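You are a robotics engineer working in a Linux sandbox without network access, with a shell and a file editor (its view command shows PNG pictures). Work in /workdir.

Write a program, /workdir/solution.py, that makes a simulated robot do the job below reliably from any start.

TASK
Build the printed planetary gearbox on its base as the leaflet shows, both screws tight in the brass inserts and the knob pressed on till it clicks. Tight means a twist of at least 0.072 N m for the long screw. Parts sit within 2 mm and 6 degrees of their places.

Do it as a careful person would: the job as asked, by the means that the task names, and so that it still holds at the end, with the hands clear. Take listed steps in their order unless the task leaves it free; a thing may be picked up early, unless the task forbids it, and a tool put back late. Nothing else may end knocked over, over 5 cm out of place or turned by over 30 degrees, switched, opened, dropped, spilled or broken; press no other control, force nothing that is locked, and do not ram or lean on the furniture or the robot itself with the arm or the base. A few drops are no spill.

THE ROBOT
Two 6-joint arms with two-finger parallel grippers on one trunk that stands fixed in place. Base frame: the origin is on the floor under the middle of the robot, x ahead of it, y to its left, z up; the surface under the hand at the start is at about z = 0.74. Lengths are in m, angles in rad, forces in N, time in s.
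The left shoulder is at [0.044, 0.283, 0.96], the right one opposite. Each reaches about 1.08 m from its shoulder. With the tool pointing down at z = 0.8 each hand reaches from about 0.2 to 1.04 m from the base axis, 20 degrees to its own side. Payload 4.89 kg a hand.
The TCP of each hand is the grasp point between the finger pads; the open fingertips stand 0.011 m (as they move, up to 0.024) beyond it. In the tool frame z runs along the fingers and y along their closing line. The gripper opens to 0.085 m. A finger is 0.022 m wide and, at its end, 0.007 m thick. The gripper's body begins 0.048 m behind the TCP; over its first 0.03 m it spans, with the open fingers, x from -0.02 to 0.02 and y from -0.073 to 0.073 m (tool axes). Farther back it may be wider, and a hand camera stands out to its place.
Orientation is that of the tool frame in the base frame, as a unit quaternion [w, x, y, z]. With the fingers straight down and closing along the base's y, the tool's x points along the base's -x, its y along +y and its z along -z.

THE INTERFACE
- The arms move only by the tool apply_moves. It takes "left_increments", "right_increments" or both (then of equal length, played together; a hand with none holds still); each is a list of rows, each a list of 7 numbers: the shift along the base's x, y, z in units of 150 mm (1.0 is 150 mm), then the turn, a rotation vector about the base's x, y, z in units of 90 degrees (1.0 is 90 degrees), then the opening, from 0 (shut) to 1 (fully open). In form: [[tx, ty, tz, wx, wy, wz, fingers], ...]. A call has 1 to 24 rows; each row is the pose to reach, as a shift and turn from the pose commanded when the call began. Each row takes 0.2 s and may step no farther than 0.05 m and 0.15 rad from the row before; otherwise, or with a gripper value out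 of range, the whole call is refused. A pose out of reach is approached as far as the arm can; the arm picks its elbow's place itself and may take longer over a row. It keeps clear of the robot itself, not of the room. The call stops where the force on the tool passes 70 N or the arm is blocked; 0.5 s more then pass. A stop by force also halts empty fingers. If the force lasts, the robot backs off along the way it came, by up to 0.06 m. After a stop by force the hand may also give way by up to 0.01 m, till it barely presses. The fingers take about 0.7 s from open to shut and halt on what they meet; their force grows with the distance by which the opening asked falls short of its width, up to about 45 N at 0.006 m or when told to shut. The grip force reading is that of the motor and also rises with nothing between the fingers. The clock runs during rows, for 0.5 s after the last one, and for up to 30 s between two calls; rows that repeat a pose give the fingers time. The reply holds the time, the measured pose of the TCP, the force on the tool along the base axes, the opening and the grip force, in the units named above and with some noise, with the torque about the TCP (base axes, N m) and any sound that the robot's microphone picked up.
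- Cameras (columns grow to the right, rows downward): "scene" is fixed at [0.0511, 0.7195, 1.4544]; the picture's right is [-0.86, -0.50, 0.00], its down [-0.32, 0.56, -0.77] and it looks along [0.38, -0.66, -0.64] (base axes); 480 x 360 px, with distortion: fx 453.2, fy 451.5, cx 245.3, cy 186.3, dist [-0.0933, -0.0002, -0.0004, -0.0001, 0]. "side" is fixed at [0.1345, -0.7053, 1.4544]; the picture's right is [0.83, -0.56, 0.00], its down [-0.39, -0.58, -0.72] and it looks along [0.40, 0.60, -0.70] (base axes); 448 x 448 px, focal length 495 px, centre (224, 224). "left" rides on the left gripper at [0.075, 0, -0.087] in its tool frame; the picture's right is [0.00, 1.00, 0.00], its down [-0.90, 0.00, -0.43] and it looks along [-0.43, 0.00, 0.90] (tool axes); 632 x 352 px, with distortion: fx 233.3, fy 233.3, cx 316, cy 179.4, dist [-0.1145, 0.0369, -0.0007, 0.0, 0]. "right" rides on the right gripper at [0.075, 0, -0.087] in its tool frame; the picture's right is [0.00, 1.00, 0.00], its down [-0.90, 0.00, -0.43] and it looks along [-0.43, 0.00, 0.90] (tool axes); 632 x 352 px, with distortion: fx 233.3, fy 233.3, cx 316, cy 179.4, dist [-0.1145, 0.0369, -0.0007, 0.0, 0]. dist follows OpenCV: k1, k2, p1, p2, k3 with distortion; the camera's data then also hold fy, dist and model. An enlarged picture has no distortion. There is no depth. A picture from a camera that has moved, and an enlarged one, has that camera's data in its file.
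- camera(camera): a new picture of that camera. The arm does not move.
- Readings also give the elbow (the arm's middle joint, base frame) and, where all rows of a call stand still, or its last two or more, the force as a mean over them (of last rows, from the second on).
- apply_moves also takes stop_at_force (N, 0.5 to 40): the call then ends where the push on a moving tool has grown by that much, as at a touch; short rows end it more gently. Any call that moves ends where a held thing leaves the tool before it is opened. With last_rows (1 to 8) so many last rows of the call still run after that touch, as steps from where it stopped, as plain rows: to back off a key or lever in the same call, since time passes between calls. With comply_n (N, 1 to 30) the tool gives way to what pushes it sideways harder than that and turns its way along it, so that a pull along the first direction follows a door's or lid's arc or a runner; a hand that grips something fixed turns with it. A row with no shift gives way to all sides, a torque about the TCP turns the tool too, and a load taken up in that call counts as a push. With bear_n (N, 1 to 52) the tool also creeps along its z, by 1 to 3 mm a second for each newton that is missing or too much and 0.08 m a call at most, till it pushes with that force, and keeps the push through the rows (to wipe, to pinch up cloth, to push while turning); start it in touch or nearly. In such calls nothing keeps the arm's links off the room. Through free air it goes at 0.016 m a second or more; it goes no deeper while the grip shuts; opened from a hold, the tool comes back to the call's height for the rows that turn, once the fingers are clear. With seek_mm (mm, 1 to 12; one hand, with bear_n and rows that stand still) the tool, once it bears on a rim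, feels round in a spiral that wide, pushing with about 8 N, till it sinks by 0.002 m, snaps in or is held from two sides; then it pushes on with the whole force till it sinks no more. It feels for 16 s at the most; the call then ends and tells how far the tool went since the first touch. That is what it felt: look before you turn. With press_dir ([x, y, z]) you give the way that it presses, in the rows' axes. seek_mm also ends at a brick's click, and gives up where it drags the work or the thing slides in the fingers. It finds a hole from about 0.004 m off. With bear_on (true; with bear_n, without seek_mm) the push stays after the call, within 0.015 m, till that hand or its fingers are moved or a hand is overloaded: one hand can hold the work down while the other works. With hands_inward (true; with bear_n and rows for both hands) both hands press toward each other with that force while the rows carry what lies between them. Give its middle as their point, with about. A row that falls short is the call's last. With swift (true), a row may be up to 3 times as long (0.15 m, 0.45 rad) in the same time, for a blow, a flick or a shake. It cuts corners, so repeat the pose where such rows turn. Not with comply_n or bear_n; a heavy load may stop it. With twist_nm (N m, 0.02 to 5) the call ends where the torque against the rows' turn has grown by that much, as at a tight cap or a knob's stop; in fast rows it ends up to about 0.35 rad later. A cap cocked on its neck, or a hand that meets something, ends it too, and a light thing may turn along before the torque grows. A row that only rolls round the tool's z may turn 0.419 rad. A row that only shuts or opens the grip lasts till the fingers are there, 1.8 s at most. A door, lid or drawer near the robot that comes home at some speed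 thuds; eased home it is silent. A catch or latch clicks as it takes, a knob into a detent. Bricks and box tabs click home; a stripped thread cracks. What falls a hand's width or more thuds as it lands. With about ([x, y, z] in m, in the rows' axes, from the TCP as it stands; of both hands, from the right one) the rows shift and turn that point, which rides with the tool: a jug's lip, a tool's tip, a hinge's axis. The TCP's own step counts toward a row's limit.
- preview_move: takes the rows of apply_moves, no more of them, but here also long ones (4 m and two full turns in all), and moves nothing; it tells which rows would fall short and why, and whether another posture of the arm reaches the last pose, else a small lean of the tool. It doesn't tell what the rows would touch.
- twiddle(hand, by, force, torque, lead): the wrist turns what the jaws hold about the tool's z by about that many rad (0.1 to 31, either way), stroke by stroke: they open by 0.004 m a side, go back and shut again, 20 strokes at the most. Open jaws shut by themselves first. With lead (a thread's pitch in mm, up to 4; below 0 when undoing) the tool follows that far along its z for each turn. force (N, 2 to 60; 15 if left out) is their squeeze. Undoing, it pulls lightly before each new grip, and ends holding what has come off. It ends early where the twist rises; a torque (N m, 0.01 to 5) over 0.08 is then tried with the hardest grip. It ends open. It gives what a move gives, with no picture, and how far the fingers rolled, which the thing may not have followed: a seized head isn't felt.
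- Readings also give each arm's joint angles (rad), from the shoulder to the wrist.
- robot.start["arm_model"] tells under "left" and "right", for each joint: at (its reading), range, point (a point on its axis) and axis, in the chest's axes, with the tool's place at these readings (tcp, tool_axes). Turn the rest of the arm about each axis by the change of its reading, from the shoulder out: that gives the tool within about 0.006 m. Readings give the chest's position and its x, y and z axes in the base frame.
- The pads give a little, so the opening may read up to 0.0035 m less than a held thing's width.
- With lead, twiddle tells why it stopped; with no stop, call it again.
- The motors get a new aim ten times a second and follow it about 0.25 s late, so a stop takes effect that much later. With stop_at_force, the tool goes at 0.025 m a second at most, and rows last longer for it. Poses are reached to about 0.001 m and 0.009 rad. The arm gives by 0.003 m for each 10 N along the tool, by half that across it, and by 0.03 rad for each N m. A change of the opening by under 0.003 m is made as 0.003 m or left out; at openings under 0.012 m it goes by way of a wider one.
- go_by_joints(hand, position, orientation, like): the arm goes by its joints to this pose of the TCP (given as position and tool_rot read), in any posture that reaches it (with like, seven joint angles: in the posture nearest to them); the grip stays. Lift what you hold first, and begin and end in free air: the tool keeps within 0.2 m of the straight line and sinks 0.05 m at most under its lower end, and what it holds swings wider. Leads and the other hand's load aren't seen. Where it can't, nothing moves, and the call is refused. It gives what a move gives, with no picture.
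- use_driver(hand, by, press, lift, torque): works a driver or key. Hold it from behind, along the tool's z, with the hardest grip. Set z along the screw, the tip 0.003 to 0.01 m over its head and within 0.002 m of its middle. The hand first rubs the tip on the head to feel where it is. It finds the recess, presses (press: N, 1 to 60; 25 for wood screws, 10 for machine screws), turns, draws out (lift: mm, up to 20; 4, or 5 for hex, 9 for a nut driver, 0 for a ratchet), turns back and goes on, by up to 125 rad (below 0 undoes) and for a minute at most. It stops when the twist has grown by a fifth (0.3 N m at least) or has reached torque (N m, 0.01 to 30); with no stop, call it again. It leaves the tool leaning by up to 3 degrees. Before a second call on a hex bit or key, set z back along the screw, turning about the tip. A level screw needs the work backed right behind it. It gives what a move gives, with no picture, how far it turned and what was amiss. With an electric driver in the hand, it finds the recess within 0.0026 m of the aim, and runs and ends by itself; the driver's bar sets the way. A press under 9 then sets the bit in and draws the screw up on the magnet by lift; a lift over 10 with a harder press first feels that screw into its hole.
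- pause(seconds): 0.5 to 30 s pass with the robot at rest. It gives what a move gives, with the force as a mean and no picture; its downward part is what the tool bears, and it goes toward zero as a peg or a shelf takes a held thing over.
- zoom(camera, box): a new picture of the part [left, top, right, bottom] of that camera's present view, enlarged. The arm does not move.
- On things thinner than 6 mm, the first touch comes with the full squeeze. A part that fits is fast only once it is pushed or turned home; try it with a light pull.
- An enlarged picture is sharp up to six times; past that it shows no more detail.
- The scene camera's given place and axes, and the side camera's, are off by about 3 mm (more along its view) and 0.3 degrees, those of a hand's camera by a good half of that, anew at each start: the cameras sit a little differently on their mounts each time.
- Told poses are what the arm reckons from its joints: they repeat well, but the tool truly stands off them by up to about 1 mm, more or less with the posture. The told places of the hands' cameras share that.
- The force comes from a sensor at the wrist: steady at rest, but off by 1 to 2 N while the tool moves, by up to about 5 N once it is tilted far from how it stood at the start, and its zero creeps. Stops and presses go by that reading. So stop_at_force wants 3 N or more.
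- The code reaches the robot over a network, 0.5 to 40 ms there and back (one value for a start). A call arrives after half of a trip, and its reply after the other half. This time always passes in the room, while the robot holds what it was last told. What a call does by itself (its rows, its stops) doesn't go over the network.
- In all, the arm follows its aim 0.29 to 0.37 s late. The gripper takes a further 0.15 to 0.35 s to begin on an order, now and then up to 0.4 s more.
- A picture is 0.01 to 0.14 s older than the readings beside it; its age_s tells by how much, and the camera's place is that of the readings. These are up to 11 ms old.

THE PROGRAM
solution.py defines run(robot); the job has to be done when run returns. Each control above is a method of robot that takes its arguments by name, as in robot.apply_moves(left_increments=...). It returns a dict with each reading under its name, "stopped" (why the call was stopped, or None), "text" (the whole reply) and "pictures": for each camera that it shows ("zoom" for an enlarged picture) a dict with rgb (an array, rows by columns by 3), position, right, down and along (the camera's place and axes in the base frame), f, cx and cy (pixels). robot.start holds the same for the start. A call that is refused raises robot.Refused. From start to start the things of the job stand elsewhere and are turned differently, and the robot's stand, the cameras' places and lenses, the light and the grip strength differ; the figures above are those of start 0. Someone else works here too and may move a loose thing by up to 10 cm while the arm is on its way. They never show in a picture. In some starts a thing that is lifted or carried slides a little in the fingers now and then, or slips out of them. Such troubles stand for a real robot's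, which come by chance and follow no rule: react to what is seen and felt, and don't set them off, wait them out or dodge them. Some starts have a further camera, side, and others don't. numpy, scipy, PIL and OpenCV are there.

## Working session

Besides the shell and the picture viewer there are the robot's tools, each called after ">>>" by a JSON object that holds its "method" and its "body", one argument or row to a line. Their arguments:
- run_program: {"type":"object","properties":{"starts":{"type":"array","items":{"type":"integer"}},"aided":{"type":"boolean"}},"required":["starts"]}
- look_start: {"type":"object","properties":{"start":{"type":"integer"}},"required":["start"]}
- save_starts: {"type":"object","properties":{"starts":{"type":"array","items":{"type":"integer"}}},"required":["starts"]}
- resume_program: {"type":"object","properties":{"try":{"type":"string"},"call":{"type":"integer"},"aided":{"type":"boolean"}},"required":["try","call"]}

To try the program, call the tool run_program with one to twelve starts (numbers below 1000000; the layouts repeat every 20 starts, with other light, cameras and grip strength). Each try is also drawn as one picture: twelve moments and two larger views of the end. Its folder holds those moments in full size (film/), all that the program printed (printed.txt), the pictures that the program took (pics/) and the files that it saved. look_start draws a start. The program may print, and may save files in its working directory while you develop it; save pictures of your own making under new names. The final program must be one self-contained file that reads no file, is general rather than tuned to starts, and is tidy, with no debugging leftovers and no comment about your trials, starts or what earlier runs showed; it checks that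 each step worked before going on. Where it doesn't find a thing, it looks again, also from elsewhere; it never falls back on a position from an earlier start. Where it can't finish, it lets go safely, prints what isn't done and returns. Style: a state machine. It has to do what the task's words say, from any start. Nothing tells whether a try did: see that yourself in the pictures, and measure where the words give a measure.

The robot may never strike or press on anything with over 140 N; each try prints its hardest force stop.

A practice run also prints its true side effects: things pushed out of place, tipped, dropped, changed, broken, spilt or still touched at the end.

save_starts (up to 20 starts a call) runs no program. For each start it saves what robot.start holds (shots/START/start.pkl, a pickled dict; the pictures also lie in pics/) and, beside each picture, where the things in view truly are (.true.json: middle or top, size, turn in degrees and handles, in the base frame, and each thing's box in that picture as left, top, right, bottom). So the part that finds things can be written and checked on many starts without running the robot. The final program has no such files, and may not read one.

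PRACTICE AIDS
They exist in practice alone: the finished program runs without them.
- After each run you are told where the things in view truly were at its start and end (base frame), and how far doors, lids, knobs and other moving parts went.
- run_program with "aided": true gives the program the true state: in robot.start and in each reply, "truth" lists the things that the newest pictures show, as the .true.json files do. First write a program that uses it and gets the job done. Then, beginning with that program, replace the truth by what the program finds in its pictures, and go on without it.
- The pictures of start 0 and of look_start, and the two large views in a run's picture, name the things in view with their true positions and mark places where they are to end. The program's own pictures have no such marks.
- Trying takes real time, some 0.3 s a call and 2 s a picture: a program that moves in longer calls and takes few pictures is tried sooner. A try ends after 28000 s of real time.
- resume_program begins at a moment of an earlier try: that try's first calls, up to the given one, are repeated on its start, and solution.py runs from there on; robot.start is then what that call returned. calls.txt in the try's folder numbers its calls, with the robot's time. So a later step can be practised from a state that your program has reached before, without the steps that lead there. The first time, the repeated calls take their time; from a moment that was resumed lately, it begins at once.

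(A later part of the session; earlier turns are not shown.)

```bash
cd /workdir; cat src/a_head.py src/b_shape.py src/c_kinds.py
```

```text
"""Builds the printed planetary gearbox on its base, in the order of the leaflet.

Things are found by their colours in a survey of the table and then measured by fitting
their edges in enlarged pictures. A state machine takes each part through
FIND, PICK, CARRY, FIT and CHECK, and goes back to an earlier state where one fails.
"""
import itertools
from typing import NamedTuple

import cv2
import numpy as np
from scipy.optimize import least_squares
from scipy.spatial.transform import Rotation

MM = 0.001
TABLE = 0.74
UP = np.array([0.0, 0.0, 1.0])


# ---------------------------------------------------------------- poses

def turn(vector):
    return Rotation.from_rotvec(vector).as_matrix()


def turn_vector(matrix):
    return Rotation.from_matrix(matrix[:3, :3]).as_rotvec()


def pose(position=(0, 0, 0), rotation=np.eye(3)):
    matrix = np.eye(4)
    matrix[:3, :3], matrix[:3, 3] = rotation, position
    return matrix


def spin(angle):
    return pose(rotation=turn(UP * angle))


def lean(angle):
    return pose(rotation=turn([0, angle, 0]))


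def shift(x=0.0, y=0.0, z=0.0):
    return pose((x, y, z))


def inverse(matrix):
    return np.linalg.inv(matrix)


def carry(matrix, points):
    return np.asarray(points) @ matrix[:3, :3].T + matrix[:3, 3]


def unit(vectors):
    return vectors / (np.linalg.norm(vectors, axis=-1, keepdims=True) + 1e-12)


def wrap(angle, period=2 * np.pi):
    return (angle + period / 2) % period - period / 2


def swing(axis):
    """The shortest turn that takes the vertical to this axis, as a rotation vector."""
    side = np.cross(UP, axis)
    if np.linalg.norm(side) < 1e-9:
        side = np.array([1e-9, 0, 0])
    return unit(side) * np.arccos(np.clip(axis[2], -1, 1))


def tilt_of(matrix):
    return np.arccos(np.clip(matrix[2, 2], -1, 1))


def yaw_of(matrix):
    level = turn(-swing(matrix[:3, 2])) @ matrix[:3, :3]
    return np.arctan2(level[1, 0], level[0, 0])


def upright(matrix):
    return pose(matrix[:3, 3]) @ spin(yaw_of(matrix))


def apart(a, b):
    """The level distance between two poses."""
    return np.linalg.norm(a[:2, 3] - b[:2, 3])


# ---------------------------------------------------------------- shapes

# How the inside of an edge differs from its outside, as weights on red, green and blue.
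ANY = (0, 0, 0)
DARKER = (-0.33, -0.33, -0.33)
LIGHTER = (0.33, 0.33, 0.33)
YELLOWER = (0.6, 0.2, -0.8)
REDDER = (0.7, -0.7, 0)


class Shape:
    """The edges that a thing shows and the solids that it fills. Sizes are given in mm."""

    def __init__(self):
        self.lines = np.zeros((0, 12))  # point, tangent, outward direction, look
        self.sides = []                 # cylinders whose outline depends on the view
        self.solids = []                # middle, half sizes, whether round

    def _add(self, points, tangents, outward, look):
        rows = np.hstack(np.broadcast_arrays(points * MM, tangents, outward, np.array(look, float)))
        self.lines = np.vstack([self.lines, rows])
        return self

    def rim(self, radius, z, look=ANY, at=((0, 0),)):
        count = int(np.clip(4 * radius + 6, 12, 56))
        angle = (np.arange(count) + 0.5) * 2 * np.pi / count
        out = np.column_stack([np.cos(angle), np.sin(angle), 0 * angle])
        for x, y in at:
            self._add(out * radius + (x, y, z), np.cross(UP, out), out, look)
        return self

    def outline(self, half_x, half_y, z, look=ANY, at=(0, 0)):
        half = np.array([half_x, half_y, 0])
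        for out in np.array([[1.0, 0, 0], [-1, 0, 0], [0, 1, 0], [0, -1, 0]]):
            along = np.cross(UP, out)
            length = abs(along @ half) - min(4, min(half_x, half_y) / 3)
            steps = np.linspace(-length, length, int(np.clip(length / 2, 4, 14)))[:, None]
            self._add(out * half + along * steps + (*at, z), along, out, look)
        return self

    def panel(self, x, half_y, low, high, look):
        """A rectangle on an upright face."""
        flat = Shape().outline((high - low) / 2, half_y, x, look, ((low + high) / 2, 0))
        self.lines = np.vstack([self.lines, flat.lines[:, [2, 1, 0, 5, 4, 3, 8, 7, 6, 9, 10, 11]]])
        return self

    def cylinder(self, radius, low, high, look=None, at=((0, 0),)):
        for x, y in at:
            middle = np.array([x, y, (low + high) / 2]) * MM
            half = np.array([radius, radius, (high - low) / 2]) * MM
            self.solids.append((middle, half, True))
            if look is not None:
                self.sides.append((middle, half, look))
        return self

    def box(self, half_x, half_y, low, high, at=(0, 0)):
        self.solids.append((np.array([*at, (low + high) / 2]) * MM,
                            np.array([half_x, half_y, (high - low) / 2]) * MM, False))
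        return self

    def plus(self, other, offset):
        """This shape joined with another one that is shifted by the offset (m)."""
        both = Shape()
        both.lines = np.vstack([self.lines, other.lines + np.r_[offset, np.zeros(9)]])
        both.sides = self.sides + [(middle + offset, *rest) for middle, *rest in other.sides]
        both.solids = self.solids + [(middle + offset, *rest) for middle, *rest in other.solids]
        return both

    def above(self, height):
        """This shape without the edges that lie lower than a height (m)."""
        upper = self.plus(Shape(), np.zeros(3))
        upper.lines = self.lines[self.lines[:, 2] >= height]
        return upper

    def edges(self, eye):
        """The edge rows that can be seen from a point given in the shape's frame."""
        rows = [self.lines]
        for middle, half, look in self.sides:
            sight = (eye - middle) * (1, 1, 0)
            if np.linalg.norm(sight) < half[0] + 0.15 * abs(eye[2] - middle[2]):
                continue
            steps = np.linspace(-1, 1, int(np.clip(half[2] / MM, 3, 14))) * (half[2] - 1.2 * MM)
            angle = np.arccos(half[0] / np.linalg.norm(sight))
            for side in (-angle, angle):
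                out = turn(UP * side) @ unit(sight)
                points = middle + out * half[0] + steps[:, None] * UP
                rows.append(np.hstack(np.broadcast_arrays(points, UP, out, np.array(look, float))))
        rows = np.vstack(rows)
        return rows[~self.hides(rows[:, :3], eye)]

    def hides(self, points, eye, grow=-0.2 * MM):
        hidden = np.zeros(len(points), bool)
        ray = eye - points + 1e-12
        for middle, half, is_round in self.solids:
            start, half = points - middle, half + grow
            ends = np.sort([(-half - start) / ray, (half - start) / ray], axis=0)
            if is_round:
                a, b = (ray[:, :2] ** 2).sum(1), (ray[:, :2] * start[:, :2]).sum(1)
                square = b * b - a * ((start[:, :2] ** 2).sum(1) - half[0] ** 2)
                root = np.sqrt(np.maximum(square, 0))
                ends[:, :, 0] = ends[:, :, 1] = (-b - root) / a, (-b + root) / a
            hidden |= np.maximum(ends[0].max(1), 0) < np.minimum(ends[1].min(1), 1)
        return hidden

    def hulls(self):
        """Points that span each solid."""
        angle = np.arange(12) * np.pi / 6
        disc = np.column_stack([np.cos(angle), np.sin(angle)])
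        square = np.array([[1, 1], [1, -1], [-1, -1], [-1, 1]])
        return [middle + half * np.array([(x, y, z) for z in (-1, 1)
                                          for x, y in (disc if is_round else square)])
                for middle, half, is_round in self.solids]


# ---------------------------------------------------------------- the things of the kit

PINS = [(15 * np.cos(a), 15 * np.sin(a)) for a in np.arange(3) * 2 * np.pi / 3]
INSERTS = [(-22.5, 22.5), (22.5, -22.5)]
DOWEL_HOLES = [(22.5, 22.5), (-22.5, -22.5)]
CORNERS = INSERTS + DOWEL_HOLES
RACK_SLOTS = [-52.5, -17.5, 17.5, 52.5]
PLANET_PEGS = [(x, y) for x in (-20, 22, 64) for y in (-28, 28)]
BEARING_PEGS = [(-62, -28), (-62, 28)]


class Kind:
    """A sort of thing. Its frame has the origin at its lower end and z up, as it is built in. Sizes in mm.

    mark: height and rings (colour, inner and outer radius, weight) by which it is spotted
    period: the turn after which it looks the same, 0 if it is round
    width, middle: size and height of the section that is gripped; tips: where the fingertips reach to
    rests: tilt (degrees) and height of the ground under it, for the ways in which it is laid out
    falls: tilts at which it may lie after a fall
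    sure: the share of its edges that must agree with a picture
    teeth: the height of a gear's upper face
    """

    def __init__(self, name, shape, mark=None, period=0.0, width=0.0, middle=0.0, tips=0.0,
                 rests=((0, 0),), falls=(), either_way=False, sure=0.5, teeth=0.0):
        self.name, self.shape, self.mark, self.period = name, shape, mark, period
        self.width, self.middle, self.tips = width * MM, UP * middle * MM, tips * MM
        self.rests, self.falls, self.either_way, self.sure, self.teeth = rests, falls, either_way, sure, teeth
        self.hull = np.vstack(shape.hulls())
        self.height = self.hull[:, 2].max()
        self.size = np.ptp(self.hull, axis=0).max()
        self.stands = self.height < 0.05


def carrier(stem, low):
    shape = Shape().cylinder(stem, 0, low).cylinder(20, low + 0.65, low + 7.35, ANY)
    shape.rim(20, low + 7.35).rim(20, low + 0.65).cylinder(2.45, low + 8, low + 17.7, ANY, PINS)
    return shape.rim(1.55, low + 19, ANY, PINS).rim(2.45, low + 17.7, ANY, PINS)


def square(high):
    shape = Shape().box(29.05, 29.05, 0, high).outline(29.05, 29.05, high).outline(29.05, 29.05, 0)
    return shape.rim(2.72, high, DARKER, CORNERS).rim(2.72, 0, DARKER, CORNERS)


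BASE = Kind("base", Shape().box(60, 45, 0, 10).box(29, 29, 10, 30)
            .rim(3.2, 10, DARKER, [(x, y) for x in (-50, 50) for y in (-35, 35)])
            .outline(29.05, 29.05, 30).rim(11.12, 30, DARKER).rim(4.5, 30, YELLOWER, INSERTS)
            .rim(2.26, 30, DARKER, INSERTS).rim(2.6, 30, DARKER, DOWEL_HOLES),
            (30, [("grey", 13, 26, 0.6), ("table", 30, 42, -1), ("light", 13, 20, 0.6), ("light", 0, 9, -0.6)]),
            np.pi, sure=0.3)
BEARING = Kind("bearing", Shape().cylinder(11, 0, 7, ANY).rim(3.97, 7).rim(5.97, 7, LIGHTER).rim(9.38, 7, DARKER)
               .rim(11, 7).rim(11, 0).rim(3.97, 0).rim(5.97, 0, LIGHTER).rim(9.38, 0, DARKER),
               (20, [("dim", 6.5, 9, 1), ("dim", 12, 16, -1), ("dim", 3.5, 5.5, -0.3)]),
               width=22, middle=5, tips=2.5, rests=[(0, 13), (0, 0), (0, 6)], falls=(18, 35, 65, 90),
               either_way=True)
OUTPUT_CARRIER = Kind("output carrier", carrier(3.95, 16), (22, [("red", 0, 14, 1)]), 2 * np.pi / 3,
                      width=40, middle=20, tips=15.5, rests=[(0, 0), (45, 0)], falls=(25, 90, 120, 180), sure=0.4)
MIDDLE_CARRIER = Kind("middle carrier", carrier(8.6, 13), (20, [("teal", 0, 14, 1)]), 2 * np.pi / 3,
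                      width=40, middle=17, tips=14.5, rests=[(0, 0), (49, 0)], falls=(25, 90, 120, 180), sure=0.4)
PLANET = Kind("planet", Shape().cylinder(6, 0, 12).cylinder(8.5, 2, 10, YELLOWER).rim(2.59, 12, DARKER)
              .rim(6.03, 12, LIGHTER).rim(2.59, 0, DARKER).rim(6.03, 0, LIGHTER),
              (13, [("yellow", 3, 7, 1), ("yellow", 12, 16, -1)]),
              width=17, middle=7, tips=3, rests=[(0, 0), (0, 6)], falls=(15, 30, 50, 70, 90),
              either_way=True, teeth=12)
RING = Kind("ring", square(24).rim(23.9, 24, DARKER).rim(23.9, 0, DARKER),
            (24, [("orange", 25, 29, 1), ("orange", 38, 44, -1)]), np.pi / 2,
            width=58, middle=15, tips=8, falls=(12, 30, 90), either_way=True)
SUN = Kind("sun gear", Shape().cylinder(8.6, 0, 10).cylinder(3.95, 13, 40.7, ANY).rim(2.8, 42)
           .rim(3.95, 40.7).rim(5.9, 11.6),
           (11, [("pale", 3, 8, 1.1), ("pale", 13, 18, -0.75), ("table", 13, 18, 0.75), ("all", 13, 18, -0.75)]),
           width=8, middle=30, tips=20, falls=(25, 70, 85, 98), sure=0.35, teeth=12)
COVER = Kind("cover", square(8).rim(11.16, 8, DARKER).rim(4.4, 4).rim(4.4, 0),
             (18, [("grey", 12, 26, 1), ("table", 38, 44, 0.3), ("all", 38, 44, -0.3)]), np.pi / 2,
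             width=58, middle=4, tips=0.8, rests=[(0, 10), (0, 0)], falls=(12, 28, 90, 180))
KNOB = Kind("knob", Shape().cylinder(9, 0, 11).cylinder(17, 11.1, 21.05, DARKER).rim(17, 21.05, DARKER)
            .rim(17, 11.1, DARKER),
            (20, [("black", 0, 14, 1), ("black", 21, 26, -1)]),
            width=34, middle=16, tips=10.5, falls=(25, 54, 90, 180), sure=0.35)
DOWEL = Kind("dowel", Shape().cylinder(2.5, 1.5, 76.5, ANY).cylinder(1.4, 0, 78).rim(2.5, 1.5).rim(2.5, 76.5)
             .rim(1.4, 0).rim(1.4, 78),
             width=5, middle=65, tips=52, rests=[(0, 6), (0, 10)], either_way=True, sure=0.4)
SCREW_HEAD = (Shape().cylinder(4.5, 61, 64, ANY).cylinder(3.6, 64, 65).rim(4.5, 61).rim(4.5, 64)
              .rim(3.6, 65).rim(2.75, 65))
SCREW = Kind("screw", SCREW_HEAD.plus(Shape().cylinder(2.6, 0, 61, ANY).rim(2.5, 0), 0 * UP),
             width=9, middle=62.5, tips=58, rests=[(0, 6), (0, 29)], sure=0.35)
DRIVER = Kind("driver", Shape().box(21, 21, 123, 222).box(16, 16, 222, 226).cylinder(12, 98, 123)
              .cylinder(3.45, 30, 98, ANY).cylinder(3.05, 13.6, 30, ANY).cylinder(1.5, 9, 13.6).rim(3.05, 13.6)
              .outline(5.1, 1.15, 226, LIGHTER).outline(1.15, 5.1, 226, LIGHTER)
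              .panel(21.1, 12.9, 130.6, 195.9, DARKER).panel(-21.1, 12.9, 130.6, 195.9, DARKER),
              (135, [("blue", 0, 20, 1)]), np.pi, width=42, middle=200, tips=180, sure=0.4)
BLOCK = Kind("block", Shape().box(52.5, 35, 0, 70).outline(52.5, 35, 70).outline(52.5, 35, 0, REDDER)
             .rim(5, 70, DARKER), period=np.pi, sure=0.3)
RACK = Kind("rack", Shape().box(67.5, 12, 0, 36).outline(67.5, 12.1, 36, LIGHTER)
            .box(27, 22, 0, 22, (-40.4, -50)).outline(27, 22, 22, LIGHTER, (-40.4, -50))
            .rim(4, 22, DARKER, [(-40.4, -50)]).box(50, 23, 0, 12, (38, -50))
            .rim(9.05, 12, DARKER, [(12.5, -50), (62.5, -50)]).box(79, 45, 0, 6, (9, -30)),
            (22, [("light", 0, 3, -0.6), ("light", 6, 10, 0.6), ("wood", 7, 18, 0.6), ("all", 7, 18, -0.6)],
             (-40.4, -50)), 2 * np.pi)
BOARD = Kind("board", Shape().box(85, 50, 0, 6).outline(85, 50, 6, REDDER)
             .cylinder(2.5, 6, 14, at=PLANET_PEGS).cylinder(8, 6, 13, at=BEARING_PEGS)
             .cylinder(3.5, 13, 18, at=BEARING_PEGS), period=2 * np.pi, sure=0.3)
```

```bash
cd /workdir; cat src/d_view.py src/e_survey.py
```

```text
# ---------------------------------------------------------------- measuring in pictures

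WOBBLE = 0.15 * MM
CHANCE = 0.25   # the share of edges that agree with a picture by chance


def sample(image, pixels):
    """The image at these places, NaN outside it."""
    flat = pixels.reshape(-1, 2).astype(np.float32)
    padded = np.vstack([flat, np.zeros((-len(flat) % 512, 2), np.float32)]).reshape(-1, 512, 2)
    values = cv2.remap(image, padded, None, cv2.INTER_LINEAR, borderValue=(np.nan,) * 4)
    return values.reshape(-1, *image.shape[2:])[:len(flat)].reshape(pixels.shape[:-1] + image.shape[2:])


def contrast(inside, outside, look, level):
    difference = (inside - outside) / (level[..., None] + 15)
    plain = np.sqrt((difference ** 2).mean(-1))
    return np.nan_to_num(np.where(look.any(-1), (difference * look).sum(-1), plain))


def camera_pose(picture):
    axes = np.column_stack([picture["right"], picture["down"], picture["along"]])
    return pose(picture["position"], Rotation.from_matrix(axes).as_matrix())


class View:
    """An enlarged picture with the place of its camera and the blinds: shapes that block the sight."""

    def __init__(self, picture, mount, blinds=()):
        self.told = camera_pose(picture)
        self.told_focal = picture["f"]
        self.centre = np.array([picture["cx"], picture["cy"]]) - 0.5
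        self.rgb = np.asarray(picture["rgb"])
        self.blinds = list(blinds)
        self.softened = {}
        self.correct(mount)

    def correct(self, mount):
        """Applies the camera's true seat on the hand: shift, turn and change of focal length."""
        self.camera = self.told @ pose(mount[:3], turn(mount[3:6]))
        self.eye = self.camera[:3, 3]
        self.focal = self.told_focal * (1 + mount[6])

    def image(self, blur=0.8):
        blur = max(round(blur * 2) / 2, 0.8)
        if blur not in self.softened:
            self.softened = {blur: cv2.GaussianBlur(self.rgb.astype(np.float32), (0, 0), blur)}
        return self.softened[blur]

    def edginess(self):
        tones = np.log(self.image() + 12)
        slopes = [cv2.Sobel(tones, -1, *order, scale=0.25) for order in ((1, 0), (0, 1))]
        return np.hypot(*slopes).max(-1)

    def project(self, points):
        local = (points - self.eye) @ self.camera[:3, :3]
        return local[..., :2] / np.maximum(local[..., 2:], 0.01) * self.focal + self.centre

    def scale(self, point):
        """Pixels to the metre at a point."""
        return self.focal / max((point - self.eye) @ self.camera[:3, 2], 0.01)

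    def shows(self, points, margin=3):
        pixels = self.project(points)
        inside = ((pixels > margin) & (pixels < np.array(self.rgb.shape[1::-1]) - margin)).all(-1)
        for shape, place in self.blinds:
            back = inverse(place)
            inside &= ~shape.hides(carry(back, points), carry(back, self.eye))
        return inside

    def edges(self, shape, place):
        """The shape's edges in sight: own points, outward directions in the picture, looks."""
        rows = shape.edges(carry(inverse(place), self.eye))
        rows = rows[self.shows(carry(place, rows[:, :3]))]
        pixels, along, out = (self.project(carry(place, rows[:, :3] + 1e-4 * step))
                              for step in (0, rows[:, 3:6], rows[:, 6:9]))
        normals = unit(along - pixels)[:, ::-1] * (1, -1)
        normals *= np.sign(((out - pixels) * normals).sum(1) + 1e-12)[:, None]
        return rows[:, :3], normals, rows[:, 9:]

    def match(self, shape, place, reach, wobble=0):
        """Looks for each edge within reach (pixels): own points, normals, pixels, weights."""
        points, normals, looks = self.edges(shape, place)
        if len(points) == 0:
            return points, normals, normals, np.zeros(0)
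        pixels = self.project(carry(place, points)) + wobble
        steps = np.arange(-np.ceil(reach) - 1.5, np.ceil(reach) + 1.6, 0.5)
        profile = sample(self.image(), pixels[:, None] + normals[:, None] * steps[:, None])
        level = np.nan_to_num(profile).mean((1, 2))[:, None]
        strength = contrast(profile[:, :-4], profile[:, 4:], looks[:, None], level)
        before, peak, after, steps = strength[:, :-2], strength[:, 1:-1], strength[:, 2:], steps[3:-3]
        merit = np.sqrt(np.maximum(peak, 0)) * ((peak >= before) & (peak > after))
        merit *= np.exp(-(steps / reach) ** 2 / 2)
        best = np.arange(len(points)), merit.argmax(1)
        before, peak, after = before[best], peak[best], after[best]
        offset = steps[best[1]] + (before - after) / np.minimum(4 * (before - 2 * peak + after), -1e-6)
        weights = np.clip((peak - 0.025) / 0.05, 0, 1) * (merit[best] > 0)
        return points, normals, pixels + normals * np.clip(offset, -reach, reach)[:, None], weights


def scan(shape, views, places, offsets, step):
    """How well the edges show for each of the places, shifted by each of the offsets."""
    scores = np.full((len(views), len(places), len(offsets)), np.nan)
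    for i, view in enumerate(views):
        gap = max(0.7 * step * view.scale(places[0][:3, 3]), 1.0)
        image = view.image(0.6 * gap)
        for j, place in enumerate(places):
            points, normals, looks = view.edges(shape, place)
            if len(points) < 12:
                continue
            pixels = view.project(carry(place, points) + offsets[:, None])
            inside, outside = sample(image, pixels - gap * normals), sample(image, pixels + gap * normals)
            strength = contrast(inside, outside, looks, (inside + outside).mean(-1) / 2)
            scores[i, j] = np.tanh(strength / 0.2).mean(1)
    return np.nansum(scores, 0) / np.maximum(np.isfinite(scores).sum(0), 1)


def lattice(*lines):
    return np.stack(np.meshgrid(*lines), -1).reshape(-1, len(lines))


def grid(reach, step):
    line = np.arange(-round(reach / step), round(reach / step) + 1) * step
    offsets = lattice(line, line, [0])
    return offsets[np.linalg.norm(offsets, axis=1) <= reach + step / 2]


def best_of(shape, views, places, offsets, step, count=1):
    """The best shift for each of the best places."""
    scores = scan(shape, views, places, offsets, step)
    return [pose(offsets[scores[j].argmax()]) @ places[j] for j in np.argsort(-scores.max(1))[:count]]


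class Fit(NamedTuple):
    """A pose, with the share and the number of edges by which the pictures bear it out."""
    place: np.ndarray
    share: float = 0.0
    count: int = 0

    @property
    def evidence(self):
        return (self.share - CHANCE) * self.count

    def beats(self, other, margin=0.06):
        return self.evidence > other.evidence + margin * other.count


def best_fit(fits):
    return max(fits, key=lambda found: found.evidence)


def fit(shape, views, place, doubt, reach=1.5 * MM, pivot=(0, 0, 0), axes=np.eye(3)):
    """Moves the shape onto its edges.

    doubt says how far (three shifts of the pivot, three turns, in the axes) it may lie from the given pose.
    Each picture may be shifted a little too, as the camera's place is not told exactly.
    """
    prior, scales = place, np.array([view.scale(place[:3, 3]) for view in views])
    stiffness = np.diag(1 / np.r_[np.maximum(doubt, 1e-6), np.repeat(WOBBLE * scales, 2)] ** 2)
    stiffness[:6, :6] = np.kron(np.eye(2), axes) @ stiffness[:6, :6] @ np.kron(np.eye(2), axes.T)
    wobbles = np.zeros((len(views), 2))
    for fraction in (1, 0.6, 0.35, 0.2, 0.1, 0):
        reaches = np.maximum(fraction * reach * scales, 1.8)
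        matches = [view.match(shape, place, r, wobble) for view, r, wobble in zip(views, reaches, wobbles)]
        for _ in range(3):
            centre, agree = carry(place, pivot), []
            away = np.r_[centre - carry(prior, pivot), turn_vector(place @ inverse(prior)), wobbles.ravel()]
            normal, pull = stiffness.copy(), stiffness @ away
            for i, (view, (points, normals, pixels, weights)) in enumerate(zip(views, matches)):
                world = carry(place, points)
                seen = view.project(world)
                errors = ((seen + wobbles[i] - pixels) * normals).sum(1)
                slopes = ((view.project(world + np.eye(3)[:, None] * 1e-5) - seen) * normals).sum(2).T / 1e-5
                slopes = np.hstack([slopes, np.cross(world - centre, slopes), np.kron(np.eye(len(views))[i], normals)])
                agree.append(weights * (np.abs(errors) < np.clip(0.15 * MM * scales[i], 0.6, 1.5)))
                weights = weights / (1 + (errors / (0.3 * reaches[i])) ** 2) ** 2
                normal += slopes.T @ (slopes * weights[:, None])
                pull += slopes.T @ (errors * weights)
            change = -np.linalg.solve(normal, pull)
            place = pose(centre + change[:3], turn(change[3:6])) @ pose(-centre) @ place
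            wobbles += change[6:].reshape(-1, 2)
    agree = np.concatenate(agree)
    count = max(len(agree), 20)
    return Fit(place, agree.sum() / count, count)


def doubts(level=0.0, height=0.0, tilt=0.0, yaw=0.0):
    return np.array([level * MM, level * MM, height * MM, tilt, tilt, yaw])


def locate(kind, views, place, doubt, reach=6 * MM, shape=None):
    """Fits a thing at a pose, or at the place within reach of it that clearly suits the pictures better."""
    shape = shape or kind.shape
    span = min(kind.period / 2, 2 * doubt[5])
    places = [place @ spin(angle) for angle in np.linspace(-span, span, 1 + 2 * round(span / 0.08))]
    step = max(reach / 8, 0.6 * MM)
    there, *others = (fit(shape, views, start, doubt, 1.5 * step, kind.middle)
                      for start in [place, *best_of(shape, views, places, grid(reach, step), step, 2)])
    return best_fit(others) if best_fit(others).beats(there, 0.03) else there


def fit_held(kind, views, tool, grasp):
    """Fits a thing in the fingers. Returns the fit and whether it has clearly slid or turned from the grasp.

    One camera cannot tell how far away a thin thing is, so such a thing is taken to slide only downward.
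    """
    axes, held, is_thin = tool[:3, :3], tool @ grasp, kind.width < 10 * MM
    grip, yaw = tool @ pose(carry(grasp, kind.middle)), 0.015 if kind is DRIVER else 0.05 * (kind.period > 0)

    def refit(start, across, along, turning):
        doubt = np.array([across * MM, 0.5 * MM, along * MM, max(turning / 2, 0.012), turning, yaw])
        return fit(kind.shape, views, start, doubt, MM + kind.height / 70, kind.middle, axes)

    def loosely(starts):
        return best_fit(refit(start, 0.4 if is_thin else 1.5, 2, 0.04) for start in starts)

    firm = refit(held, 0.4, 0.4, 0.015 if kind.stands else 0.004)
    slides = np.outer(np.arange(-12, 17) * MM, unit(UP @ axes * (-1, 0, -1)) @ axes.T)
    moved = loosely([held, *(pose(slides[i]) @ held for i in (10, 14)), *best_of(kind.shape, views, [held], slides, MM)])
    if max(firm.share, moved.share) < 1.2 * kind.sure:
        angles = np.arange(-25, 26) * min(MM / kind.size, 0.025)
        rolls = np.linspace(-0.03, 0.03, 5) if kind is DRIVER else [0]
        places = [grip @ pose(rotation=turn(vector)) @ inverse(grip) @ held for vector in lattice(rolls, angles, [0])]
        if not is_thin:
            slides = np.array([(x, 0, z) for x in range(-7, 8) for z in range(-8, 15)]) * MM @ axes.T
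        turned = loosely(best_of(kind.shape, views, places, slides, MM, 4))
        moved = turned if turned.beats(moved, 0.1) else moved
    return (moved, True) if moved.beats(firm, 0.1) else (firm, False)


def rest_poses(kind, tilt, ground, point, pivot):
    """The poses in which a thing may lie, tilted so (degrees) on a ground (mm), with its pivot over a point."""
    step = np.clip(6 * MM / kind.size, 0.06, 0.35)
    headings = np.arange(0, 2 * np.pi, step) if tilt % 180 else [0]
    spins = np.arange(0, kind.period - 1e-6, 0.5 if tilt % 180 else min(step, 0.15)) if kind.period else [0]
    if tilt == 90 and kind.period == np.pi / 2:
        spins = [0]
    places = [shift(*point[:2]) @ spin(heading) @ lean(np.radians(tilt)) @ spin(angle) @ pose(-pivot)
              for heading in headings for angle in spins]
    return [shift(z=TABLE + ground * MM - carry(place, kind.hull)[:, 2].min()) @ place for place in places]


def rummage(kind, views, point, grounds):
    """Finds a thing that lies near a point in whatever way, on one of the grounds (mm over the table)."""
    centre, fits, doubt = UP * kind.height / 2, [], doubts(5, 3, 0.2, 0.2)
    reach = np.clip(0.35 * kind.size, 12 * MM, 22 * MM)
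    for tilt, ground in {*kind.rests, *itertools.product((0, *kind.falls), grounds)}:
        places = rest_poses(kind, tilt, ground, point, centre)
        for start in best_of(kind.shape, views, places, grid(reach, reach / 7), reach / 7, 2):
            start = best_of(kind.shape, views, [start], grid(4 * MM, MM), MM)[0]
            fits.append(fit(kind.shape, views, start, doubt, 3 * MM, centre))
    found = fit(kind.shape, views, best_fit(fits).place, doubt, 1.5 * MM, centre)
    if kind.either_way or not kind.stands:
        return found
    turned_over = found.place @ pose(kind.middle) @ lean(np.pi) @ pose(-kind.middle)
    other = locate(kind, views, turned_over, doubts(5, 3, 0.2, 0.6), 3 * MM)
    return other if other.beats(found) else found


def stripiness(kind, views, rods, are_alike=False):
    """How clearly lying rods (rows of centre, heading, tilt) show as grey stripes that end where they do.

    If the rods lie much alike, the stretches that are hidden on the middle one do not count.
    """
    half = kind.height / 2 / MM
    probes = [(along, 0, 0, 3.5, 1) for along in np.linspace(1.5 - half, half - 1.5, 20)]
    probes += [(side * (half + beyond), 0, 0, 3.5, -1) for side in (-1, 1) for beyond in (1.5, 4, 7)]
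    probes += [(half - 2, side * 3.6, 3.5, 0, 1.5) for side in (-1, 1) if kind is SCREW]
    probes, (heading, tilt) = np.array(probes), rods[:, 3:].T
    axes = np.array([[np.cos(heading) * np.sin(tilt), np.sin(heading) * np.sin(tilt), np.cos(tilt)],
                     [-np.sin(heading), np.cos(heading), 0 * tilt]]).transpose(2, 0, 1)
    points = np.array([rods[:, None, :3] + (probes[:, :2] + side * probes[:, 2:4]) * MM @ axes for side in (0, -1, 1)])
    scores = full = 0
    for view in views:
        weights = probes[:, 4] * (view.shows(points[0, len(rods) // 2]) if are_alike else 1)
        middle, one, other = sample(view.image(0.7 * MM * view.scale(rods[0, :3])), view.project(points))
        level = middle.mean(-1) + 15
        ridge = np.sqrt(np.maximum(((middle - one) * (middle - other)).mean(-1), 0)) / level
        tinge = np.maximum(middle @ (-0.5, 1, -0.5) / 0.11, middle @ (1, 0, -1) / 0.55) / level
        marks = np.nan_to_num(np.tanh(ridge / 0.15) * np.clip(2 - 2 * tinge, 0, 1))
        scores, full = scores + marks @ weights, full + np.maximum(weights, 0).sum()
    return scores / max(full, 13 * len(views))


def trace(kind, views, relief, point, heading):
    """Fits a rod that lies about so. Its shiny sides mirror the ground, so it has no sharp edges to go by."""
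    steps = lattice(*[np.linspace(-1, 1, 7)] * 3) * (7 * MM, 3 * MM, 0.07)
    for size in (1, 0.5, 0.2):
        rods = relief.lay(kind, point + size * steps * (1, 1, 0) @ turn(UP * heading).T, heading + size * steps[:, 2])
        scores = stripiness(kind, views, rods, True)
        *point, heading, tilt = rods[scores.argmax()]
    return Fit(pose(point) @ spin(heading) @ lean(tilt) @ shift(z=-kind.height / 2), scores.max() - CHANCE, 100)


def find_rod(kind, views, relief, point):
    """Finds a rod that lies near a point."""
    offsets, starts = lattice(np.arange(-49, 50, 7), np.arange(-50, 50, 1.8), [0]) * MM, []
    for heading in np.arange(0, np.pi, 0.05):
        centres = point + offsets @ turn(UP * heading).T
        scores = stripiness(kind, views[:1], np.hstack([centres, np.tile((heading, np.pi / 2), (len(centres), 1))]))
        starts.append((scores.max(), centres[scores.argmax()], heading))
    starts = sorted(starts, key=lambda start: -start[0])[:10]
    return best_fit(trace(kind, views, relief, centre, heading + turned)
                    for _, centre, heading in starts for turned in (0, np.pi)[:2 - kind.either_way])


def to_tooth(kind, views, place):
    """A gear's pose, turned so that its x axis runs through a tooth."""
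    angle = np.radians(np.arange(0, 360, 0.5))
    ridges = []
    for view, (radius, drop) in itertools.product(views, ((6.5, 0), (7, 0.05), (7.5, 0.2), (8, 0.5))):
        circle = np.column_stack([radius * np.cos(angle), radius * np.sin(angle), 0 * angle + kind.teeth - drop])
        points = carry(place, circle * MM)
        light = np.log(sample(view.image(), view.project(points))[:, :2].mean(1) + 8)
        light[~view.shows(points)] = np.nan
        ridge = np.tanh((light - np.maximum(np.roll(light, 9), np.roll(light, -9))) / 0.2)
        ridges.append(np.maximum(np.nan_to_num(ridge), 0).reshape(12, 60))
    ridge = np.vstack(ridges).mean(0)
    phase = np.angle((np.maximum(ridge - ridge.mean(), 0) * np.exp(12j * angle[:60])).sum()) / 12
    return place @ spin(phase)


def calibrate(views, shape, place):
    """Finds the camera's true seat on the hand from views of the gearbox. Returns it with the gearbox's pose."""
    spread = np.r_[np.repeat([1.5, 2, 3, 10, 50], [3, 3, 1, 2, 1]) * MM, np.full(3 * len(views), WOBBLE)]

    def unpack(values):
        for view in views:
            view.correct(values[:7])
        return shift(*values[7:9]) @ place @ spin(values[9])

    def errors(values):
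        base, rows = unpack(values), [0.5 * values / spread]
        for view, wobble, (points, normals, pixels, weights) in zip(views, values[10:].reshape(-1, 3), matches):
            rows.append(((view.project(carry(base, points) + wobble) - pixels) * normals).sum(1) * weights)
        return np.concatenate(rows)

    values = np.zeros(len(spread))
    for _ in range(2):
        base = unpack(values)
        matches = [view.match(shape, locate(BASE, [view], base, doubts(5, 5, 0.01, 0.03), shape=shape).place, 1.8)
                   for view in views]
        values = least_squares(errors, values, loss="soft_l1", f_scale=0.5, x_scale=1e-3).x
    return values[:7], unpack(values)


# ---------------------------------------------------------------- finding things on the table

# Ranges of brightness, red against green and blue against green, as logarithms against the table's.
COLOURS = {
    "table": ((-1.2, 0.7), (-0.10, 0.09), (-0.12, 0.09)),
    "yellow": ((-0.8, 1), (0.1, 0.5), (-2, -0.42)),
    "wood": ((-0.3, 1.2), (0.15, 0.6), (-0.6, -0.05)),
    "orange": ((-1, 1), (0.5, 1.2), (-1.2, -0.2)),
    "red": ((-1.5, 1), (0.5, 2), (-0.18, 0.35)),
    "teal": ((-1.2, 1), (-1.2, -0.17), (0, 0.35)),
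    "blue": ((-1.2, 1), (-1.2, -0.05), (0.45, 2)),
    "grey": ((-0.7, 0.6), (0.03, 0.33), (0.06, 0.35)),
    "pale": ((-1.4, 1.5), (0.07, 0.45), (-0.2, 0.35)),
    "dim": ((-4, -0.15), (-0.1, 0.45), (-0.15, 0.5)),
    "black": ((-4, -0.6), (-0.15, 0.45), (-0.05, 0.5)),
}
AREA = np.array([[0.10, -0.70], [0.90, 0.65]])
FAR = 0.75   # how far ahead the hands go for a part


def area_points(cell, height):
    x, y = np.meshgrid(*(np.arange(low, high, cell) for low, high in AREA.T), indexing="ij")
    return np.dstack([x, y, np.full_like(x, height)])


MAP_CELL = 1 * MM
MAP_POINTS = area_points(MAP_CELL, TABLE)


def map_cells(points):
    cells = np.round((points[..., :2] - AREA[0]) / MAP_CELL).astype(int)
    return tuple(np.moveaxis(np.clip(cells, 0, np.array(MAP_POINTS.shape[:2]) - 1), -1, 0))


def depth_map(mask):
    """How far each cell lies inside a part of the map."""
    return cv2.distanceTransform(mask.astype(np.uint8), cv2.DIST_L2, 3) * MAP_CELL


def ring_kernel(inner, outer, cell):
    line = np.arange(-int(outer / cell), int(outer / cell) + 1) * cell
    radius = np.hypot(*np.meshgrid(line, line))
    kernel = ((radius >= inner) & (radius <= outer)).astype(np.float32)
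    return kernel / kernel.sum()


class Survey:
    """A set of pictures of the table from above."""

    CELL = 1.5 * MM

    def __init__(self, views):
        self.views = views
        bare = area_points(0.01, TABLE)[15:45, 40:100]
        pixels = np.vstack([sample(view.image(), view.project(bare)).reshape(-1, 3) for view in views])
        table = np.nanmedian(pixels, axis=0)
        self.colours = []
        for view in views:
            red, green, blue = np.log((view.image() + 4) / (table + 4)).transpose(2, 0, 1)
            tones = np.dstack([(red + green + blue) / 3, red - green, blue - green])
            masks = {name: cv2.inRange(tones, *np.array(ranges, float).T) > 0
                     for name, ranges in COLOURS.items()}
            self.colours.append(dict(masks, light=tones[..., 0].copy(), all=np.ones(red.shape, bool)))
        self.bare, self.covered, self.shut_off = self.map_table()

    def map_table(self):
        """Maps of the table: where it is bare, where it is covered, and where no part is to be expected.

        That is off the table, and on or behind a large thing such as the leaflet with its pictures of parts.
        """
        bare = np.zeros(MAP_POINTS.shape[:2], np.uint8)
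        for index, view in enumerate(self.views):
            pixels = np.array([view.project(row) for row in MAP_POINTS], np.float32)
            bare |= self.colour(index, "table", pixels) > 0.5
        _, labels, stats, _ = cv2.connectedComponentsWithStats(cv2.morphologyEx(bare, cv2.MORPH_OPEN, np.ones((5, 5))))
        bare = labels == 1 + stats[1:, cv2.CC_STAT_AREA].argmax()
        top, table = np.argwhere(bare)[::7, ::-1], np.zeros(bare.shape, np.uint8)
        cv2.fillConvexPoly(table, cv2.convexHull(np.vstack([top, top + (0, len(bare))]).astype(np.int32)), 1)
        covered = (table > 0) & ~bare
        large = depth_map(depth_map(covered) < 0.065) < 0.072
        return bare, covered, np.logical_or.accumulate(large) | (table == 0) | (MAP_POINTS[..., 0] > FAR)

    def colour(self, index, name, pixels):
        return sample(self.colours[index][name].astype(np.float32), pixels)

    def nearest(self, point, count=3):
        views = [view for view in self.views if view.shows(point[None], 12)[0]]
        return sorted(views, key=lambda view: np.linalg.norm(view.eye - point))[:count]

    def peaks(self, maps, points, count, least, spacing):
        """The strongest places of maps over the table, one map for each picture. Two must show a place."""
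        strength = np.sort(maps, axis=0)[-2:].mean(0) * np.where(self.shut_off[map_cells(points)], 0.4, 1)
        peaks, least = [], max(least, 0.3 * strength.max())
        while len(peaks) < count and strength.max() > least:
            row, column = np.unravel_index(strength.argmax(), strength.shape)
            peaks.append((points[row, column], strength.max()))
            cv2.circle(strength, (int(column), int(row)), int(spacing / self.CELL), 0, -1)
        return peaks

    def spots(self, kind, count):
        """The places that look most like the kind's mark."""
        height, rings = kind.mark[:2]
        points = area_points(self.CELL, TABLE + height * MM)
        marks = []
        for index, view in enumerate(self.views):
            pixels, mark = view.project(points), 0
            for name, inner, outer, weight in rings:
                seen = self.colour(index, name, pixels)
                kernel = ring_kernel(inner * MM, outer * MM, self.CELL)
                mark = mark + weight * cv2.filter2D(np.nan_to_num(seen), -1, kernel)
            marks.append(np.where(np.isnan(seen), 0, mark))
        return self.peaks(marks, points, count, 0.12, max(12 * MM, kind.width / 2))

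    def changes(self, earlier, kind, ignored, count):
        """The places that show edges which the earlier survey lacks, but for those on a map of ignored places."""
        points, maps = area_points(self.CELL, TABLE + 6 * MM), []
        ignored = cv2.dilate(ignored.astype(np.uint8), np.ones((13, 13)))[map_cells(points)]
        for views in zip(self.views, earlier.views):
            new, old = (sample(view.edginess(), view.project(points)) for view in views)
            gain = np.nan_to_num(new - 1.3 * cv2.dilate(np.nan_to_num(old, nan=9), np.ones((3, 3))))
            gain = np.clip(gain, 0, 0.25) * (1 - ignored)
            maps.append(cv2.GaussianBlur(gain, (0, 0), max(kind.size / 4, 6 * MM) / self.CELL))
        return self.peaks(maps, points, count, 0.002, max(15 * MM, kind.size / 2))

    def measure(self, kind, poses, reach=6 * MM):
        """Fits a thing near the one of these poses that suits the pictures best, resting as its kind does."""
        views = self.nearest(carry(poses[0], UP * kind.height))
        if not views:
            return Fit(poses[0])
        doubt = doubts(5, 1, 0.2 if tilt_of(poses[0]) > 0.1 else 0, 0.2 if kind.period else 0)
        starts = best_of(kind.shape, views, poses, grid(reach, 1.5 * MM), 1.5 * MM, 2)
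        found = best_fit(fit(kind.shape, views, start, doubt, 2.5 * MM, kind.middle) for start in starts)
        lowest = carry(found.place, kind.hull)[:, 2].min()
        drop = min((TABLE + ground * MM - lowest for _, ground in kind.rests), key=abs)
        return found._replace(place=shift(z=drop) @ found.place)

    def find(self, kind, count=1):
        """The likeliest poses of things of a kind as they are laid out, the best first."""
        pivot = np.r_[kind.mark[2], 0] * MM if len(kind.mark) > 2 else kind.middle
        candidates = []
        for spot, mark in self.spots(kind, count + (11 if kind is BASE else 4)):
            fits = []
            for tilt, ground in kind.rests:
                if not (tilt and fits[0].share > 0.45):
                    fits.append(self.measure(kind, rest_poses(kind, tilt, ground, spot, pivot)))
            found = max(fits, key=lambda found: found.share)
            candidates.append((found.place, found.share + 0.4 * min(mark, 1) - 0.2 * self.shut_off[map_cells(spot)]))
        kept = []
        for place, merit in sorted(candidates, key=lambda candidate: -candidate[1]):
            if merit > 0.25 and all(apart(place, other) > 12 * MM for other in kept):
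                kept.append(place)
        return kept[:count]
```

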